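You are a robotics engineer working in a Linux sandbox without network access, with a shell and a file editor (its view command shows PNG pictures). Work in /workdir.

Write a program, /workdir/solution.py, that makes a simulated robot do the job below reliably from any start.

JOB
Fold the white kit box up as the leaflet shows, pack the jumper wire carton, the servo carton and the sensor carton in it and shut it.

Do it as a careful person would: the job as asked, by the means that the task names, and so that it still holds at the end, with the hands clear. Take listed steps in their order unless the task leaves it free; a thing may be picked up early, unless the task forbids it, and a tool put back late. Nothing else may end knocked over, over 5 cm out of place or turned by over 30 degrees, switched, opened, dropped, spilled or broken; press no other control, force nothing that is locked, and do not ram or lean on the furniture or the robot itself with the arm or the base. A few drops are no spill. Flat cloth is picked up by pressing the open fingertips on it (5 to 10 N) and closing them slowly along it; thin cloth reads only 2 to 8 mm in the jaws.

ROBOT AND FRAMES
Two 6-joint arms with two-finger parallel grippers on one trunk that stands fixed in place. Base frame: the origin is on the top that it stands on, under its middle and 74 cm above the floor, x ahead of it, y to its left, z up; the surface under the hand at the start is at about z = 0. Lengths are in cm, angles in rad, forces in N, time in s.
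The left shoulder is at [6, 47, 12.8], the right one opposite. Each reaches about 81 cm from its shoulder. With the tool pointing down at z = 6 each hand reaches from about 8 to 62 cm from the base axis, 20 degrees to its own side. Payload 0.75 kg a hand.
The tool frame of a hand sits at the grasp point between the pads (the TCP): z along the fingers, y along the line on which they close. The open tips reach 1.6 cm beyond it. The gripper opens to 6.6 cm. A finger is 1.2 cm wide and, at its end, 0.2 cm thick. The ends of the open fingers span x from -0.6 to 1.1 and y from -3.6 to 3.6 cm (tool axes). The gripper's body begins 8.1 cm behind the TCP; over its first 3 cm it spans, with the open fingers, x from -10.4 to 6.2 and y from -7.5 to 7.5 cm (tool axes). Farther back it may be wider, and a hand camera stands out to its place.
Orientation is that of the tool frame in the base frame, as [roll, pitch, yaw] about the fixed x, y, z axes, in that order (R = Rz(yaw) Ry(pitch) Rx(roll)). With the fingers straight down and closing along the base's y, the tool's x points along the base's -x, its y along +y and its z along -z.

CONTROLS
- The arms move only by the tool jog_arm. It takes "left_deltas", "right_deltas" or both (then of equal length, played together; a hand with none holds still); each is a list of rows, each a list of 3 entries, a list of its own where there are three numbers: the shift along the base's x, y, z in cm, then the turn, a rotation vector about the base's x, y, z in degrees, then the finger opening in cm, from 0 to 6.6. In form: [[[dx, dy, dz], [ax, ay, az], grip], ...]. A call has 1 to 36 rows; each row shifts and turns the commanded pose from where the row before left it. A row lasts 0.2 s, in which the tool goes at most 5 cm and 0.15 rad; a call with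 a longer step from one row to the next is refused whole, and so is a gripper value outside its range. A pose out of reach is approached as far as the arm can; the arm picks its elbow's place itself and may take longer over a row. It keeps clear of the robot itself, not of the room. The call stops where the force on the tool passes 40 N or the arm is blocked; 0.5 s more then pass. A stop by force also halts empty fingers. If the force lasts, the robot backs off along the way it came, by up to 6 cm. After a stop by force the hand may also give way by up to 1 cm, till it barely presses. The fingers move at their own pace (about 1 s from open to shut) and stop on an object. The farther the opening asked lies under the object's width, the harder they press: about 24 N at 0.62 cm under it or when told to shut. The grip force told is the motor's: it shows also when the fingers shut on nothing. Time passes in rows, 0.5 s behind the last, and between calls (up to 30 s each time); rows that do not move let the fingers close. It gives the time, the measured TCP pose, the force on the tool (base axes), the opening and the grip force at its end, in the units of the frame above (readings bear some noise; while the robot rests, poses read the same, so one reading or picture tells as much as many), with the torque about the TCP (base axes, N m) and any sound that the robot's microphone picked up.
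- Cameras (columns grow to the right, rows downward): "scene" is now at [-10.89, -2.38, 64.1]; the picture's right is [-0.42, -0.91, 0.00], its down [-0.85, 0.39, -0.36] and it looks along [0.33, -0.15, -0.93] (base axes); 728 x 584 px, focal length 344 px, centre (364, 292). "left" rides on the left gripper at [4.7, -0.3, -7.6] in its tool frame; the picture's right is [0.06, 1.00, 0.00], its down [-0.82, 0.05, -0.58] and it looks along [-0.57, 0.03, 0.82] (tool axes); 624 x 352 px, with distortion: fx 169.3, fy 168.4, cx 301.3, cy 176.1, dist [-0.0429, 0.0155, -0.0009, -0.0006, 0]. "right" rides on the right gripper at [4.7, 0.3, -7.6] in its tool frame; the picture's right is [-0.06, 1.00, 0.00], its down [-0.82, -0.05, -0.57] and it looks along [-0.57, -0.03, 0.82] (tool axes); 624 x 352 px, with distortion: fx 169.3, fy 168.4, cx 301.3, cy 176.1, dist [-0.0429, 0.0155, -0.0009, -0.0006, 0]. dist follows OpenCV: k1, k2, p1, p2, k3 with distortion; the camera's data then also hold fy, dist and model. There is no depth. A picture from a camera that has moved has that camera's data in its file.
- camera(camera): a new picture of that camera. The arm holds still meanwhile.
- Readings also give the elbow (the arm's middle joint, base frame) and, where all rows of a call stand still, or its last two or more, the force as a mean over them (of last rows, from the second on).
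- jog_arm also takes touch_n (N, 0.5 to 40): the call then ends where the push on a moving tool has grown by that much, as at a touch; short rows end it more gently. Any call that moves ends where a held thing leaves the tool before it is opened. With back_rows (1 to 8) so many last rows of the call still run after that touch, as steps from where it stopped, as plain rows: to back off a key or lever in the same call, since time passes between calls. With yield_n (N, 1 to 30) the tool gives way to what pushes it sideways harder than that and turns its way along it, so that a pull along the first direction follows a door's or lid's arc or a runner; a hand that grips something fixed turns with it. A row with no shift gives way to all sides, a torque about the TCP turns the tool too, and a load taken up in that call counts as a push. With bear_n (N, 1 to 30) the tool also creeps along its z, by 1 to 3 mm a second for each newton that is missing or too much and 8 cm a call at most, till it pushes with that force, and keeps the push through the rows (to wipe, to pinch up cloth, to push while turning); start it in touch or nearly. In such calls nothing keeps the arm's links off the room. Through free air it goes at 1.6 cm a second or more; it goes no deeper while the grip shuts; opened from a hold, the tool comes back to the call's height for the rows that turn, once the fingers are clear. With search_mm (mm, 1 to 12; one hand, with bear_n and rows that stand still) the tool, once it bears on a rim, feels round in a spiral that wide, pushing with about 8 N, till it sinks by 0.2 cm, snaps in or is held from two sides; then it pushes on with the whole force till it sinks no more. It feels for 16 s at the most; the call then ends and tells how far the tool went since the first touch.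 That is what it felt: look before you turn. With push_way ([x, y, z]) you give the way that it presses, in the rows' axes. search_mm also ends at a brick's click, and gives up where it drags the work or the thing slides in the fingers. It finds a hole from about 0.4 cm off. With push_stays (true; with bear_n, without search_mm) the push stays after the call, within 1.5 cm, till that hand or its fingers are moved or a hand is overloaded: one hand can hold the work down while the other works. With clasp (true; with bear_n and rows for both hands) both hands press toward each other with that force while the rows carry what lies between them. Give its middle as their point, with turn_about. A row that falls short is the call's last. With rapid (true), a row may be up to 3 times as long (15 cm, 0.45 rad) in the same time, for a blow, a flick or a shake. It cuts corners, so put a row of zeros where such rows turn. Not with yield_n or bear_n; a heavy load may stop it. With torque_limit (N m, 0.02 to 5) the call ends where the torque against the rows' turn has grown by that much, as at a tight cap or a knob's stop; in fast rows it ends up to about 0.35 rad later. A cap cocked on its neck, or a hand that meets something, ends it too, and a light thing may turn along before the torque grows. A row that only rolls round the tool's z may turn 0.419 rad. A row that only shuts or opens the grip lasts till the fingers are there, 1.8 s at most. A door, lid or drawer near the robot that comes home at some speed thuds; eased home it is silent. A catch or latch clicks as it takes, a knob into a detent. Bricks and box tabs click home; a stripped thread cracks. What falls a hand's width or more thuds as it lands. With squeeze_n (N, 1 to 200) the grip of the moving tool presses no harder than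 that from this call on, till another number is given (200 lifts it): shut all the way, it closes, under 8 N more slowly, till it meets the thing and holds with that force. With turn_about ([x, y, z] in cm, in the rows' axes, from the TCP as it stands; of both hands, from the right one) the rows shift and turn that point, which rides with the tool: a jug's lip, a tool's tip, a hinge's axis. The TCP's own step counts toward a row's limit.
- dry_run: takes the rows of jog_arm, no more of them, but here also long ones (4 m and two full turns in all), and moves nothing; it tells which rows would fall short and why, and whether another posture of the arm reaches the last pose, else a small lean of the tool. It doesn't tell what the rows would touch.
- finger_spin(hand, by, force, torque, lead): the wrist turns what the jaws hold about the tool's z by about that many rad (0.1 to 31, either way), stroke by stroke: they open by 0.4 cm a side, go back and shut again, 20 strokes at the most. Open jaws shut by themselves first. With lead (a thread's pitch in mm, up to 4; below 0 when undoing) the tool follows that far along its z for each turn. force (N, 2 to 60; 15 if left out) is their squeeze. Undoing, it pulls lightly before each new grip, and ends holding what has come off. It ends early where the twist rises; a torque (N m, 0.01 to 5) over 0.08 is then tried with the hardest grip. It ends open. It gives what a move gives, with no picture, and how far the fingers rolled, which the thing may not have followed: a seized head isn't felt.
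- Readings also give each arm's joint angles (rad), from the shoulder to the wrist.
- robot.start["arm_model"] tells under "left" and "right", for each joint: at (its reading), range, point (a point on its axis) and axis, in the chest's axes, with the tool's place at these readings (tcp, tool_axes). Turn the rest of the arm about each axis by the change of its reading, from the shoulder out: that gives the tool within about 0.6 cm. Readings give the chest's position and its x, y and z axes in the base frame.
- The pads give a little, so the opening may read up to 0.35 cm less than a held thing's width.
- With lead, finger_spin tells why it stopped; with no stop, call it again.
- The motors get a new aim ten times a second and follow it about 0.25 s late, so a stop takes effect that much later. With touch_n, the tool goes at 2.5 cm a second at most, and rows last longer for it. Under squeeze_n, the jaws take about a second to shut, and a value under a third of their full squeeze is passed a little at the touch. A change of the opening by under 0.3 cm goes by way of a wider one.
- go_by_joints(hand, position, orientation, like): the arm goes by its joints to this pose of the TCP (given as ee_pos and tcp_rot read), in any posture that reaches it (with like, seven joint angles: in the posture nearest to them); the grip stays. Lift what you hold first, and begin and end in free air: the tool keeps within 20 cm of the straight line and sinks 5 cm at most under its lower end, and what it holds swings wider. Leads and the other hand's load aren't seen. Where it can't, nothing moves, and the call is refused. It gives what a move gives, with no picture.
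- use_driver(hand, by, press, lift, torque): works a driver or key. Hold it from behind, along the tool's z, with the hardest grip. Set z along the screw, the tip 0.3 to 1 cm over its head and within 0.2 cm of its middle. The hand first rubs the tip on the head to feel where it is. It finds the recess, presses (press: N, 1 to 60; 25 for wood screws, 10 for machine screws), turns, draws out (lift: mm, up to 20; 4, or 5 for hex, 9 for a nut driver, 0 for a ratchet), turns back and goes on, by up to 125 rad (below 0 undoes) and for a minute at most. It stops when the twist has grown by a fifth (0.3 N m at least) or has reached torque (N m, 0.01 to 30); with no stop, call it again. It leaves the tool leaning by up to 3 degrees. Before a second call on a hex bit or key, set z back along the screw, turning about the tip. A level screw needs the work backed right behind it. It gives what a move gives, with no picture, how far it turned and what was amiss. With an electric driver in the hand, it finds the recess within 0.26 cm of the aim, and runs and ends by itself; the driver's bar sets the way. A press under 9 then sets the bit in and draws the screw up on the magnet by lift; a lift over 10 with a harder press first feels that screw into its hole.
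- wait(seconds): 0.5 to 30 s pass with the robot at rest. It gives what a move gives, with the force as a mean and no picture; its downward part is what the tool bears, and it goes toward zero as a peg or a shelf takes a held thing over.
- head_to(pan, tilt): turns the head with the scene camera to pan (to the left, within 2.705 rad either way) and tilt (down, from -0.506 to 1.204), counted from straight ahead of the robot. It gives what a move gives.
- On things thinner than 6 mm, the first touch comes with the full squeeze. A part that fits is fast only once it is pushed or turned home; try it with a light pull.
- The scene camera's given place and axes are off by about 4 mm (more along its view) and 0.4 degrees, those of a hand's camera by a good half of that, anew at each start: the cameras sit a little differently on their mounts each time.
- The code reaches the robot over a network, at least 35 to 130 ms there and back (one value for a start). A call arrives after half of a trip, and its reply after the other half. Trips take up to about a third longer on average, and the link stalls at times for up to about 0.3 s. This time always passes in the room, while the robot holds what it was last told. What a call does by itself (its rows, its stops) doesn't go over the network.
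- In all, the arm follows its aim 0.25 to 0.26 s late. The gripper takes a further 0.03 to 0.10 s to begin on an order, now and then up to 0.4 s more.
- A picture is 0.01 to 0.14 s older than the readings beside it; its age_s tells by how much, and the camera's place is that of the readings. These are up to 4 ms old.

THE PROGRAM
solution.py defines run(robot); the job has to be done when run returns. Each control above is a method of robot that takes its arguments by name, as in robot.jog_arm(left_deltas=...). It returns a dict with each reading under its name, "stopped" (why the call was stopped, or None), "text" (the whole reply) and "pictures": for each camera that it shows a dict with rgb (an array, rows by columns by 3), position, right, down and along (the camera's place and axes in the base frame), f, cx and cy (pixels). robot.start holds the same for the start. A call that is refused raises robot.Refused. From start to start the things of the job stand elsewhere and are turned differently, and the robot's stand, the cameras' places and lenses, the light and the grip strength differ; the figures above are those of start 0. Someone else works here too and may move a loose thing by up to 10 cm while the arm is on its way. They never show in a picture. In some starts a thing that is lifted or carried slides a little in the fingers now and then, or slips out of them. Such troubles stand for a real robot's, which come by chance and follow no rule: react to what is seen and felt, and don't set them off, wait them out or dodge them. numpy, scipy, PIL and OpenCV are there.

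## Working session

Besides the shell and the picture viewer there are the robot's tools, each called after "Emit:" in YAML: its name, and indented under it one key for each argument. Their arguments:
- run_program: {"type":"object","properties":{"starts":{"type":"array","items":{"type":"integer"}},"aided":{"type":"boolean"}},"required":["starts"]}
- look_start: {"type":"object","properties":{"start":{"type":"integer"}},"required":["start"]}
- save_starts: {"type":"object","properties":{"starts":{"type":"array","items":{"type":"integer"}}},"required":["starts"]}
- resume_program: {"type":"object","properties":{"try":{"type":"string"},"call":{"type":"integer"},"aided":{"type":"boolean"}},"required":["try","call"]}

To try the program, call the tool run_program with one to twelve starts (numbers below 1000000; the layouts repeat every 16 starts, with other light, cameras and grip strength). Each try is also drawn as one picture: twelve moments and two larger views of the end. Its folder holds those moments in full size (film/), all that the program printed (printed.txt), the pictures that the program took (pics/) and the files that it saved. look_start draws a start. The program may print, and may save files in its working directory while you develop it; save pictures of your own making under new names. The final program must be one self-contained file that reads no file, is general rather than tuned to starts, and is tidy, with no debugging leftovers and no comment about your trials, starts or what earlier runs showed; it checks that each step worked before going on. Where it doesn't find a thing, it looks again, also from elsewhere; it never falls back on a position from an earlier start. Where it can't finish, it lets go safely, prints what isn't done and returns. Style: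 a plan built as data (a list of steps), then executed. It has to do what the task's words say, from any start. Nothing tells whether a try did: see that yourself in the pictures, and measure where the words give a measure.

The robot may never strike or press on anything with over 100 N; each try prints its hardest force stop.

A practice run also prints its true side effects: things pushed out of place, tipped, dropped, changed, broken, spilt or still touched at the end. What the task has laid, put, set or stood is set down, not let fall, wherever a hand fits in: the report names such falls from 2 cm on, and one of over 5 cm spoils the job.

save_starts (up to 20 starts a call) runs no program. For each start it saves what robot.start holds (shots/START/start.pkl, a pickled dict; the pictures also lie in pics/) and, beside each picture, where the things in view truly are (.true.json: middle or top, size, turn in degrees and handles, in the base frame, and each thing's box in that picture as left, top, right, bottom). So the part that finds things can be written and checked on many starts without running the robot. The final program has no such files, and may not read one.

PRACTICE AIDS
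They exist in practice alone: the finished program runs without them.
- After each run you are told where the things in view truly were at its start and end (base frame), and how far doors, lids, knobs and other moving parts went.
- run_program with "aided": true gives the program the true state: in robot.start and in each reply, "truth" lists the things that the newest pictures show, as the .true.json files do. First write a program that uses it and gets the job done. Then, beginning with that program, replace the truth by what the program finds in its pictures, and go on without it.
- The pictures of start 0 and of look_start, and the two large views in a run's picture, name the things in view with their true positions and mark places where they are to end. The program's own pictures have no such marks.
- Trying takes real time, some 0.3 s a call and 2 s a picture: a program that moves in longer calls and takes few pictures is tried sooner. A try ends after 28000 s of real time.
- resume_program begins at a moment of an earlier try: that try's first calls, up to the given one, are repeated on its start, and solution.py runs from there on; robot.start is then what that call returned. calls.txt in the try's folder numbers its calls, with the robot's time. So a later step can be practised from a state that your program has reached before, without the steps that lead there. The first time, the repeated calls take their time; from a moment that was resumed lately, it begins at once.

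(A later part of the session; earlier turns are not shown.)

```bash
cd /workdir; ls; wc -l src/*
```

```text
__pycache__
bak
dev.py
exp
fake.py
last
mk
old
old7
pics
rooms.pkl
runs
shots
solution.py
src
start0
state.pkl
t.py
t1.py
t2.py
t3.py
t4.py
t5.py
t_cart.py
  122 src/10_geom.py
  101 src/15_box.py
  125 src/20_view.py
   34 src/22_cartons.py
  153 src/25_belief.py
  111 src/28_survey.py
  174 src/30_room.py
  196 src/40_rig.py
   53 src/45_site.py
  134 src/50_hands.py
  142 src/55_place.py
  223 src/58_job.py
  183 src/60_steps.py
   93 src/x_dev.py
 1844 total
```

```bash
cd /workdir; cat src/10_geom.py src/15_box.py
```

```text
"""Folds the kit box, packs the three cartons in it and shuts it.

Lengths are in cm, angles in degrees (joint angles in rad), forces in N.
"""
import itertools
import math
import re
from collections import namedtuple

import cv2
import numpy as np
from scipy import ndimage, sparse, spatial
from scipy.spatial.transform import Rotation

# ---------------------------------------------------------------- geometry

X, Y, Z = np.eye(3)
DEG = math.pi / 180
Pose = namedtuple("Pose", "p R grip")


class Trouble(Exception):
    """A step can't be done."""


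def vec(*parts):
    return np.array(parts, float)


def norm(v):
    return float(np.linalg.norm(v))


def unit(v):
    return np.asarray(v, float) / norm(v)


def rotmat(v):
    return cv2.Rodrigues(np.asarray(v, float))[0]


def rotvec(R):
    return Rotation.from_matrix(R).as_rotvec()


def turn(axis, degrees):
    return rotmat(unit(axis) * degrees * DEG)


def frame(z, y):
    """The axes with this z whose y lies nearest to the given one."""
    z = unit(z)
    y = unit(y - z * np.dot(y, z))
    return np.column_stack([np.cross(y, z), y, z])


def twist(axis, point):
    """How space moves for each degree of a turn about the axis through the point."""
    return np.r_[np.cross(point, axis), axis] * DEG


def twists(R, point):
    """The twists of shifts along three axes and of turns about them."""
    return np.array([np.r_[a, 0, 0, 0] for a in R.T] + [twist(a, point) for a in R.T])


# ---------------------------------------------------------------- the arms' links

HANDS = ("left", "right")
SIDE = {"left": -1, "right": 1}
UPPER, FORE, HAND, CRANK = 30.6, 30.0, 20.0, 0.197
LOWEST = vec(-3.0, -1.78, 0.4, -3.0, 0.12, -3.0)
HIGHEST = vec(3.0, 1.19, 3.05, 3.0, 2.15, 3.0)
Chain = namedtuple("Chain", "p R axes points")


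def shoulder(hand):
    return vec(6, -47 * SIDE[hand], 12.8)


def chain(hand, q):
    """The tool's place and the joints' axes at these joint angles."""
    s, base = SIDE[hand], shoulder(hand)
    swing = rotmat(s * q[0] * Z)
    elbow = base + UPPER * swing @ rotmat((q[1] + CRANK) * Y) @ Z
    fore = swing @ rotmat((q[1] + q[2]) * Y)
    wrist = elbow + FORE * fore @ Z
    rolled = fore @ rotmat(s * q[3] * Z)
    R = rolled @ rotmat(q[4] * Y) @ rotmat(s * q[5] * Z)
    axes = np.array([s * Z, swing @ Y, swing @ Y, s * fore @ Z, rolled @ Y, s * R @ Z])
    return Chain(wrist + HAND * R @ Z, R, axes, np.array([base, base, elbow, wrist, wrist, wrist]))


def posture(hand, p, R):
    """Joint angles, elbow and wrist for one or many poses of the tool, with the arm stretched if out of reach."""
    s, wrist = SIDE[hand], p - HAND * R[..., 2]
    x, y, z = np.moveaxis(wrist - shoulder(hand), -1, 0)
    swing, radius = np.arctan2(y, x), np.hypot(x, y)
    bend = np.arccos(np.clip((radius ** 2 + z ** 2 - UPPER ** 2 - FORE ** 2) / (2 * UPPER * FORE), -1, 1))
    lean = np.arctan2(radius, z) - np.arctan2(FORE * np.sin(bend), UPPER + FORE * np.cos(bend))
    out = np.stack([np.cos(swing), np.sin(swing), 0 * swing], -1)
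    upper, under, fore = (out * np.sin(a)[..., None] + Z * np.cos(a)[..., None]
                          for a in (lean, lean + bend + math.pi / 2, lean + bend))
    M = np.stack([under, out[..., [1, 0, 2]] * (-1, 1, 0), fore], -2) @ R
    q = np.stack([s * swing, lean - CRANK, bend + CRANK, s * np.arctan2(M[..., 1, 2], M[..., 0, 2]),
                  np.arccos(np.clip(M[..., 2, 2], -1, 1)), s * np.arctan2(M[..., 2, 1], -M[..., 2, 0])], -1)
    return q, shoulder(hand) + UPPER * upper, wrist


def joints(hand, p, R):
    return posture(hand, p, R)[0]


def spare(q):
    """By how much these joint angles stay within their ranges."""
    return np.minimum(q - LOWEST, HIGHEST - q).min(-1)


def levers(links, point):
    """How far the point goes for each rad of each joint, a column for each."""
    return np.cross(links.axes, point - links.points).T


# ---------------------------------------------------------------- the box

HALF = 0.15  # half the card's thickness
Panel = namedtuple("Panel", "parent at axis outline")


def mirrored(outline):
    return [(-x, y) for x, y in outline[::-1]]


def die_cut():
    """The flat blank, x to the right and y toward the lid. Each panel hangs on its parent by a crease."""
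    def across(parent, y, way, half):
        return Panel(parent, vec(0, y, 0), way * X, half + mirrored(half))

    cut = {
        "floor": across(None, 0, 1, [(9.15, -8.65), (9.15, 8.65)]),
        "front": across("floor", -8.65, -1, [(9.15, -13.76), (9.15, -8.65)]),
        "top": across("front", -13.76, -1, [(8.85, -14.45), (8.85, -13.76)]),
        "inner": across("top", -14.45, -1, [(3.35, -19.25), (3.35, -19.5), (6.7, -19.5), (6.7, -19.25),
                                            (8.55, -19.25), (8.85, -14.45)]),
        "back": across("floor", 8.65, 1, [(9.15, 8.65), (9.15, 13.74)]),
        "lid": across("back", 13.74, 1, [(8.7, 13.74), (8.7, 30.04)]),
        "flap": across("lid", 30.04, 1, [(8.2, 30.04), (7.0, 34.26)]),
    }
    for s, flip in ((1, list), (-1, mirrored)):
        side = named("side", s)
        cut[side] = Panel("floor", 9.15 * s * X, -s * Y,
                          flip([(9.15, -8.31), (14.26, -8.31), (14.26, 8.31), (9.15, 8.31)]))
        cut[named("front ear", s)] = Panel(side, -8.31 * Y, -X, flip(
            [(9.4, -14.2), (13.1, -14.2), (14.05, -12.5), (14.05, -8.31), (9.4, -8.31)]))
        cut[named("back ear", s)] = Panel(side, 8.31 * Y, X, flip(
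            [(9.4, 8.31), (14.05, 8.31), (14.05, 12.3), (13.1, 14.05), (9.4, 14.05)]))
        cut[named("wing", s)] = Panel("lid", 8.7 * s * X, -s * Y, flip(
            [(8.7, 14.4), (9.9, 15.0), (10.9, 15.9), (11.85, 17.3), (12.75, 19.1), (12.75, 27.8), (8.7, 29.4)]))
    return cut


def named(part, s):
    return ("right " if s > 0 else "left ") + part


def lineage(name):
    return [name] + lineage(PANELS[name].parent) if name else []


def rim_points(step=0.4):
    """Points along the panels' edges: panel's number, place and outward direction."""
    rows = []
    for i, panel in enumerate(PANELS.values()):
        corners = np.array([(x, y, 0) for x, y in panel.outline])
        for a, b in zip(corners, np.roll(corners, -1, 0)):
            n = int(norm(b - a) / step)
            rows += [(i, a + (b - a) * (k + 0.5) / n, np.cross(unit(b - a), Z)) for k in range(n * (n > 1))]
    return [np.array(column) for column in zip(*rows)]


PANELS = die_cut()
NAMES = list(PANELS)
FOLDS = NAMES[1:]
CARRIES = np.array([[fold in lineage(name) for fold in FOLDS] for name in NAMES])
RIM_PANEL, RIM_AT, RIM_OUT = rim_points()


class Box:
    """The box at a place on the table, with its creases at given angles."""

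    def __init__(self, x, y, yaw, folds=None):
        self.centre, self.yaw, self.R = vec(x, y, 0), yaw, turn(Z, yaw)
        self.folds = {**dict.fromkeys(FOLDS, 0.0), **(folds or {})}
        self.frames = {"floor": (self.R, vec(x, y, HALF))}
        for name in FOLDS:
            panel = PANELS[name]
            R, t = self.frames[panel.parent]
            bent = turn(panel.axis, self.folds[name])
            self.frames[name] = (R @ bent, t + R @ (panel.at - bent @ panel.at))

    def folded(self, folds):
        return Box(*self.centre[:2], self.yaw, {**self.folds, **folds})

    def at(self, point):
        """A point given in the box's axes, from the table under the floor's middle."""
        return self.centre + np.asarray(point, float) @ self.R.T

    def own(self, point):
        return (point - self.centre) @ self.R

    def on(self, name, point):
        """Where a point of the flat blank's panel is now."""
        R, t = self.frames[name]
        return np.asarray(point, float) @ R.T + t

    def corners(self, name, z=0.0):
        return self.on(name, [(x, y, z) for x, y in PANELS[name].outline])

    def twists(self):
        """The twists of its x, y and yaw, then of its creases."""
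        hinges = [twist(self.frames[n][0] @ PANELS[n].axis, self.on(n, PANELS[n].at)) for n in FOLDS]
        return np.vstack([twists(np.eye(3), self.centre)[[0, 1, 5]], hinges])
```

```bash
cd /workdir; cat src/20_view.py src/22_cartons.py src/25_belief.py
```

```text
# ---------------------------------------------------------------- pictures

def camera_axes(picture):
    return Rotation.from_matrix(np.column_stack([picture[k] for k in ("right", "down", "along")])).as_matrix()


def colour_cast(rgb):
    """How the picture shows white, taken from its brightest parts."""
    pixels = rgb[::3, ::3].reshape(-1, 3).astype(np.float32)
    pixels = pixels[pixels.max(1) < 250] + 1
    brightest = pixels[pixels.min(1) >= np.percentile(pixels.min(1), 98)]
    return np.clip(np.median(brightest / brightest.mean(1, keepdims=True), 0), 0.9, 1.1)


class View:
    """A picture without distortion and colour cast, and the place of its camera."""

    def __init__(self, picture):
        self.rgb, self.f = picture["rgb"], float(picture["f"])
        self.c = vec(picture["cx"] - 0.5, picture["cy"] - 0.5)
        self.size = vec(*self.rgb.shape[1::-1])
        if "dist" in picture:
            lenses = [np.array([[self.f, 0, self.c[0]], [0, fy, self.c[1]], [0, 0, 1]])
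                      for fy in (picture["fy"], self.f)]
            maps = cv2.initUndistortRectifyMap(lenses[0], np.array(picture["dist"], float), None, lenses[1],
                                               self.rgb.shape[1::-1], cv2.CV_32FC1)
            self.rgb = cv2.remap(self.rgb, *maps, cv2.INTER_LINEAR, borderMode=cv2.BORDER_REPLICATE)
        self.smooth = cv2.GaussianBlur(self.rgb / colour_cast(self.rgb), (0, 0), 0.7)
        self.white = np.percentile(self.smooth[::3, ::3, 2], 98)
        self.p, self.R = self.told = np.array(picture["position"], float), camera_axes(picture)

    def local(self, points):
        return (points - self.p) @ self.R

    def pixels(self, points):
        q = self.local(points)
        return self.c + self.f * q[..., :2] / np.maximum(q[..., 2:], 0.3)

    def shows(self, points, margin=3):
        uv = self.pixels(points)
        return (self.local(points)[..., 2] > 2) & (uv > margin).all(-1) & (uv < self.size - 1 - margin).all(-1)

    def rays(self, uv):
        return np.concatenate([(uv - self.c) / self.f, np.ones(uv.shape[:-1] + (1,))], -1) @ self.R.T

    def ground(self, uv, z=0.0):
        """The points at height z that these pixels show."""
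        rays = self.rays(uv)
        return self.p + rays * (z - self.p[2]) / np.minimum(rays[..., 2:], -0.05)

    def slopes(self, points, ways):
        """By how many pixels along the given ways the points move for each cm in space."""
        q = self.local(points)
        return np.c_[ways, -(ways * q[:, :2]).sum(1) / q[:, 2]] * self.f / q[:, 2:] @ self.R.T

    def colours(self, uv):
        uv = uv.astype(np.float32)
        return cv2.remap(self.smooth, uv[..., 0], uv[..., 1], cv2.INTER_LINEAR, borderMode=cv2.BORDER_REPLICATE)


def behind(box, eye, points, before=None):
    """Which points the box hides from the eye; with before, any panel nearer than so far along the ray counts."""
    hidden = np.zeros(len(points), bool)
    for name, (R, t) in box.frames.items():
        start, ways = (eye - t) @ R, (points - eye) @ R
        corners = np.array(PANELS[name].outline)
        edges = np.roll(corners, -1, 0) - corners
        for z in (-HALF, 0, HALF):
            along = (z - start[2]) / np.where(np.abs(ways[:, 2]) < 1e-6, 1e-6, ways[:, 2])
            hit = start[:2] + along[:, None] * ways[:, :2]
            rel = hit[:, None] - corners
            crossing = (rel[..., 1] < 0) != (rel[..., 1] < edges[:, 1])
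            left = (rel[..., 0] * edges[:, 1] - rel[..., 1] * edges[:, 0]) * np.sign(edges[:, 1]) < 0
            hidden |= ((crossing & left).sum(1) % 2 == 1) & (along > 0) & (along < (before or 1))
    return hidden


def silhouette(view, box):
    """The box's edges that stand against the room: panel's number, place on the blank, pixel and outward way."""
    R, t = (np.array(part)[RIM_PANEL] for part in zip(*box.frames.values()))
    eye = np.einsum("nji,nj->ni", R, view.p - t) - RIM_AT
    own = RIM_AT - np.outer(HALF * np.sign(eye[:, 2] * (eye * RIM_OUT).sum(1)), Z)
    point, onward, inward = (np.einsum("nij,nj->ni", R, q) + t
                             for q in (own, own + 0.05 * np.cross(Z, RIM_OUT), RIM_AT - 0.1 * RIM_OUT))
    uv = view.pixels(point)
    out = (view.pixels(onward) - uv)[:, ::-1] * (1, -1)
    out *= np.sign(((uv - view.pixels(inward)) * out).sum(1, keepdims=True))
    out /= np.linalg.norm(out, axis=1, keepdims=True) + 1e-9
    keep = np.flatnonzero(view.shows(point))
    keep = keep[~behind(box, view.p, view.p + view.rays(uv[keep] + 1.5 * out[keep]), before=1e3)]
    return RIM_PANEL[keep], own[keep], uv[keep], out[keep]


def find_edges(view, uv, out, reach, fits):
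    """How far along its way each pixel's edge lies, and whether there is one. fits(inside, outside) rates colours."""
    steps = np.arange(-reach - 3, reach + 3.1, 0.5)
    line = view.colours(uv[:, None] + steps[None, :, None] * out[:, None])
    slope = np.abs(line[:, 5:-7, 2] - line[:, 7:-5, 2])
    score = slope * fits(line[:, :-12], line[:, 10:-2])
    k = np.argmax(np.minimum(score, 25) * (1 - 0.5 * np.abs(steps[6:-6]) / reach) + 0.2 * score, 1)
    n, last = np.arange(len(k)), slope.shape[1] - 2
    k = np.clip(k, 1, last)
    for _ in range(2):
        k = np.clip(k + np.sign(slope[n, k + 1] - slope[n, k - 1]).astype(int)
                    * (np.maximum(slope[n, k + 1], slope[n, k - 1]) > slope[n, k]), 1, last)
    a, b, c = slope[n, k - 1], slope[n, k], slope[n, k + 1]
    return steps[6:-6][k] + 0.25 * np.clip((a - c) / np.minimum(a - 2 * b + c, -1e-3), -1, 1), score.max(1) > 6


def is_card(rgb):
    return (rgb[..., 2] > 0.76 * rgb[..., 0]) & (rgb[..., 2] > 45)


def is_table(rgb):
    return (rgb[..., 0] > 1.2 * rgb[..., 2] + 2) & (rgb[..., 0] > 28)


def card_on_table(inside, outside):
    return is_card(inside) & is_table(outside) & (inside[..., 2] > 1.35 * outside[..., 2])


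def finger_on_card(inside, outside):
    return is_card(outside) & (outside[..., 2] > 1.7 * inside[..., 2]) & (inside[..., 0] < 1.25 * inside[..., 2] + 3)


# ---------------------------------------------------------------- the cartons

Carton = namedtuple("Carton", "size coloured")
Lying = namedtuple("Lying", "p yaw")
CARTONS = {
    "jumper wire carton": Carton(vec(9.6, 4.2, 1.8), lambda r, g, b: (b > 1.55 * r + 4) & (b > 1.15 * g)),
    "servo carton": Carton(vec(5.8, 4.0, 2.0), lambda r, g, b: (r > 1.5 * g) & (r > 3.3 * b + 15)),
    "sensor carton": Carton(vec(6.2, 4.4, 2.0), lambda r, g, b: (g > 1.4 * r + 4) & (g > 1.2 * b)),
}
STRIPE = 0.29  # the share of a carton's width that is white


def find_carton(view, name, base=0.0):
    """Where the carton lies whose coloured top shows whole, or None."""
    size, coloured = CARTONS[name]
    top, best = base + size[2], (0.9, None)
    count, blobs, stats, _ = cv2.connectedComponentsWithStats(coloured(*view.smooth.transpose(2, 0, 1)).astype(np.uint8))
    for k in np.flatnonzero(stats[1:, cv2.CC_STAT_AREA] > 40) + 1:
        rows, columns = np.nonzero(blobs == k)
        light = view.smooth[rows, columns].max(1)
        uv = np.c_[columns, rows][light > 0.76 * np.percentile(light, 70)]
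        points = view.ground(uv.astype(float), top)
        middle, (length, width), yaw = cv2.minAreaRect(points[:, :2].astype(np.float32))
        if width > length:
            length, width, yaw = width, length, yaw + 90
        middle, across = vec(*middle, top), turn(Z, yaw) @ Y
        grain = norm(middle - view.p) / view.f
        beside = middle + np.outer((1, -1), across * size[1] / 2)[:, None] + np.outer((-0.4, 0.4), np.cross(Z, across) * size[0])
        white = view.colours(view.pixels(beside)).min(2).mean(1)
        miss = abs(length + grain - size[0]) + abs(width + grain - (1 - STRIPE) * size[1])
        if miss < best[0]:
            best = (miss, Lying(middle + across * np.sign(white[0] - white[1]) * STRIPE * size[1] / 2 - size[2] * Z, yaw))
    return best[1]

# ---------------------------------------------------------------- what is believed

def finger_rim(gap):
    """Points on the fingers' edges as the hand's camera sees them, the way along each edge and a point inside."""
    tip_a, tip_b = vec(-0.14, -0.01, 1.61), vec(0.89, 0, 1.65)
    edges = [(tip_a, tip_b), (tip_a, tip_a + (-1.09, 0.31, -3)), (tip_b, tip_b + (0.53, 1.56, -3))]
    rows = [np.array([a + u * (b - a), a + (u + 0.02) * (b - a), (0.4, 0.3, 1.0)]) + gap / 2 * Y
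            for a, b in edges for u in np.linspace(0.2, 0.8, 7)]
    return np.concatenate([rows, np.array(rows) * (1, -1, 1)]).transpose(1, 0, 2)


class Belief:
    """The box's place and creases and the errors of joints and cameras, as one Kalman filter fed by edges."""

    KEYS = ["x", "y", "yaw"] + FOLDS
    BOX = slice(0, 17)
    JOINTS = {"left": slice(17, 23), "right": slice(23, 29)}
    MOUNT = {"left": slice(29, 35), "right": slice(35, 41), "scene": slice(41, 47)}
    SHAKE = [0.06] * 3 + [0.25] * 3  # how far a hand's camera may be off in a single picture

    def __init__(self, start):
        mount = [0.17, 0.17, 0.28, 0.25, 0.25, 0.25]
        self.x = np.zeros(47)
        self.P = np.diag(np.r_[[0.01] * 17, [1.5] * 12, mount * 2, 0.4, 0.4, 0.6, 0.4, 0.4, 0.4] ** 2)
        self.mounts = {}
        for hand in HANDS:
            p, R = read_pose(start, hand)
            picture = start["pictures"][hand]
            self.mounts[hand] = (R.T @ (picture["position"] - p), R.T @ camera_axes(picture))

    @property
    def box(self):
        return self.box_of(self.x)

    @staticmethod
    def box_of(x):
        return Box(*x[:3], dict(zip(FOLDS, x[3:17])))

    def errors(self, hand):
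        return self.x[self.JOINTS[hand]] * DEG

    def doubt(self, key):
        i = self.KEYS.index(key)
        return math.sqrt(self.P[i, i])

    def expect(self, key, value, doubt):
        """Forgets what was known of a crease or of the box's place, and starts from this value."""
        i = self.KEYS.index(key)
        self.P[i, :] = self.P[:, i] = 0
        self.x[i], self.P[i, i] = value, doubt ** 2

    def loosen(self, doubts):
        for key, doubt in doubts.items():
            i = self.KEYS.index(key)
            self.P[i, i] += doubt ** 2

    def touch(self, arm, point, height):
        """Takes in that a point of the tool, in its own axes, rests at this height."""
        links = chain(arm.hand, arm.q + self.errors(arm.hand))
        at, H = links.p + links.R @ point, np.zeros(47)
        H[self.JOINTS[arm.hand]] = levers(links, at)[2] * DEG
        if abs(height - at[2]) < 0.6:
            gain = self.P @ H / (H @ self.P @ H + 0.05 ** 2)
            self.x, self.P = self.x + gain * (height - at[2]), self.P - np.outer(gain, H @ self.P)

    def place_camera(self, view, camera, arm, x):
        """Puts the view's camera where x has it. Gives the tool's chain and the twist of the camera for each unknown."""
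        p, R = view.told
        links, moves = None, np.zeros((len(x), 6))
        if arm:
            offset, tilt = self.mounts[camera]
            links = chain(camera, arm.q + x[self.JOINTS[camera]] * DEG)
            links = links._replace(p=links.p + links.R @ x[47:50], R=links.R @ rotmat(x[50:] * DEG))
            p, R = links.p + links.R @ offset, links.R @ tilt
            moves[self.JOINTS[camera]] = [twist(a, at) for a, at in zip(links.axes, links.points)]
            moves[47:] = twists(links.R, links.p)
        off = x[self.MOUNT[camera]]
        view.p, view.R = p + R @ off[:3], R @ rotmat(off[3:] * DEG)
        moves[self.MOUNT[camera]] = twists(view.R, view.p)
        return links, moves

    def view(self, camera, picture, arm=None):
        view = View(picture)
        self.place_camera(view, camera, arm, np.r_[self.x, np.zeros(6)])
        return view

    def see(self, camera, view, arm=None):
        """Fits all that is believed to the edges in a view. Gives, for each panel, how many of its edge points
        were found in place and how many should show."""
        prior, P = np.r_[self.x, np.zeros(6)], np.diag(np.r_[np.zeros(47), self.SHAKE] ** 2)
        P[:47, :47] = self.P
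        x, after, weight = prior.copy(), P, np.linalg.inv(P)

        def measure(x, panel, own, rim):
            """The points' places and how each moves across the camera's view for each unknown."""
            links, moves = self.place_camera(view, camera, arm, x)
            box = self.box_of(x)
            R, t = (np.array(part)[panel] for part in zip(*box.frames.values()))
            points = np.vstack([np.einsum("nij,nj->ni", R, own) + t] + ([rim @ links.R.T + links.p] if len(rim) else []))
            moves = -moves
            moves[self.BOX] = box.twists()
            acts = np.zeros((len(points), len(x)))
            acts[:len(own)] = 1
            acts[:len(own), 3:17] = CARRIES[panel]
            acts[:, self.MOUNT[camera]] = 1
            return points, moves, acts

        def jacobian(points, out, moves, acts):
            slopes = view.slopes(points, out)
            return np.c_[slopes, np.cross(points, slopes)] @ moves.T * acts

        for limit in (40, 24, 14, 8, 5, 3):
            links, _ = self.place_camera(view, camera, arm, x)
            panel, own, uv, out = silhouette(view, self.box_of(x))
            rim = np.zeros((0, 3))
            if links:
                rim, onward, inward = finger_rim(arm.gap)
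                tips, onward, inward = (view.pixels(q @ links.R.T + links.p) for q in (rim, onward, inward))
                ways = (onward - tips)[:, ::-1] * (1, -1)
                ways *= np.sign(((tips - inward) * ways).sum(1, keepdims=True)) / np.linalg.norm(ways, axis=1)[:, None]
                uv, out = np.vstack([uv, tips]), np.vstack([out, ways])
            if not len(own):
                return Sight(view, dict.fromkeys(NAMES, 0), dict.fromkeys(NAMES, 0), uv, np.zeros(len(uv), bool))
            points, moves, acts = measure(x, panel, own, rim)
            J = jacobian(points, out, moves, acts)
            reach = np.clip(3 * np.sqrt(((J @ P) * J).sum(1)), 3, limit)
            off, found = np.zeros(len(uv)), np.zeros(len(uv), bool)
            for part, fits in ((slice(0, len(own)), card_on_table), (slice(len(own), None), finger_on_card)):
                if len(uv[part]):
                    off[part], found[part] = find_edges(view, uv[part], out[part], math.ceil(reach[part].max()), fits)
            found &= np.abs(off) <= reach
            goal = uv + off[:, None] * out
            for k in range(3):
                points, moves, acts = measure(x, panel, own, rim)
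                J, miss = jacobian(points, out, moves, acts), ((goal - view.pixels(points)) * out).sum(1)
                scale = np.maximum(0.6, reach / (2 + 2 * k))
                w = found / (1 + (miss / scale) ** 2) ** 2 / (3 * scale) ** 2
                after = np.linalg.inv(J.T @ (w[:, None] * J) + weight)
                x = x + after @ (J.T @ (w * miss) + weight @ (prior - x))
        good = found & (np.abs(((goal - view.pixels(measure(x, panel, own, rim)[0])) * out).sum(1)) < 1.3)
        self.x, self.P = x[:47], (after + after.T)[:47, :47] / 2
        counts = [np.bincount(which, minlength=len(NAMES)) for which in (panel[good[:len(own)]], panel)]
        return Sight(view, *(dict(zip(NAMES, count)) for count in counts), uv, good)


Sight = namedtuple("Sight", "view found shown uv good")


def read_pose(reading, hand):
    return (np.array(reading[hand + "_ee_pos"], float),
            Rotation.from_euler("xyz", reading[hand + "_tcp_rot"]).as_matrix())
```

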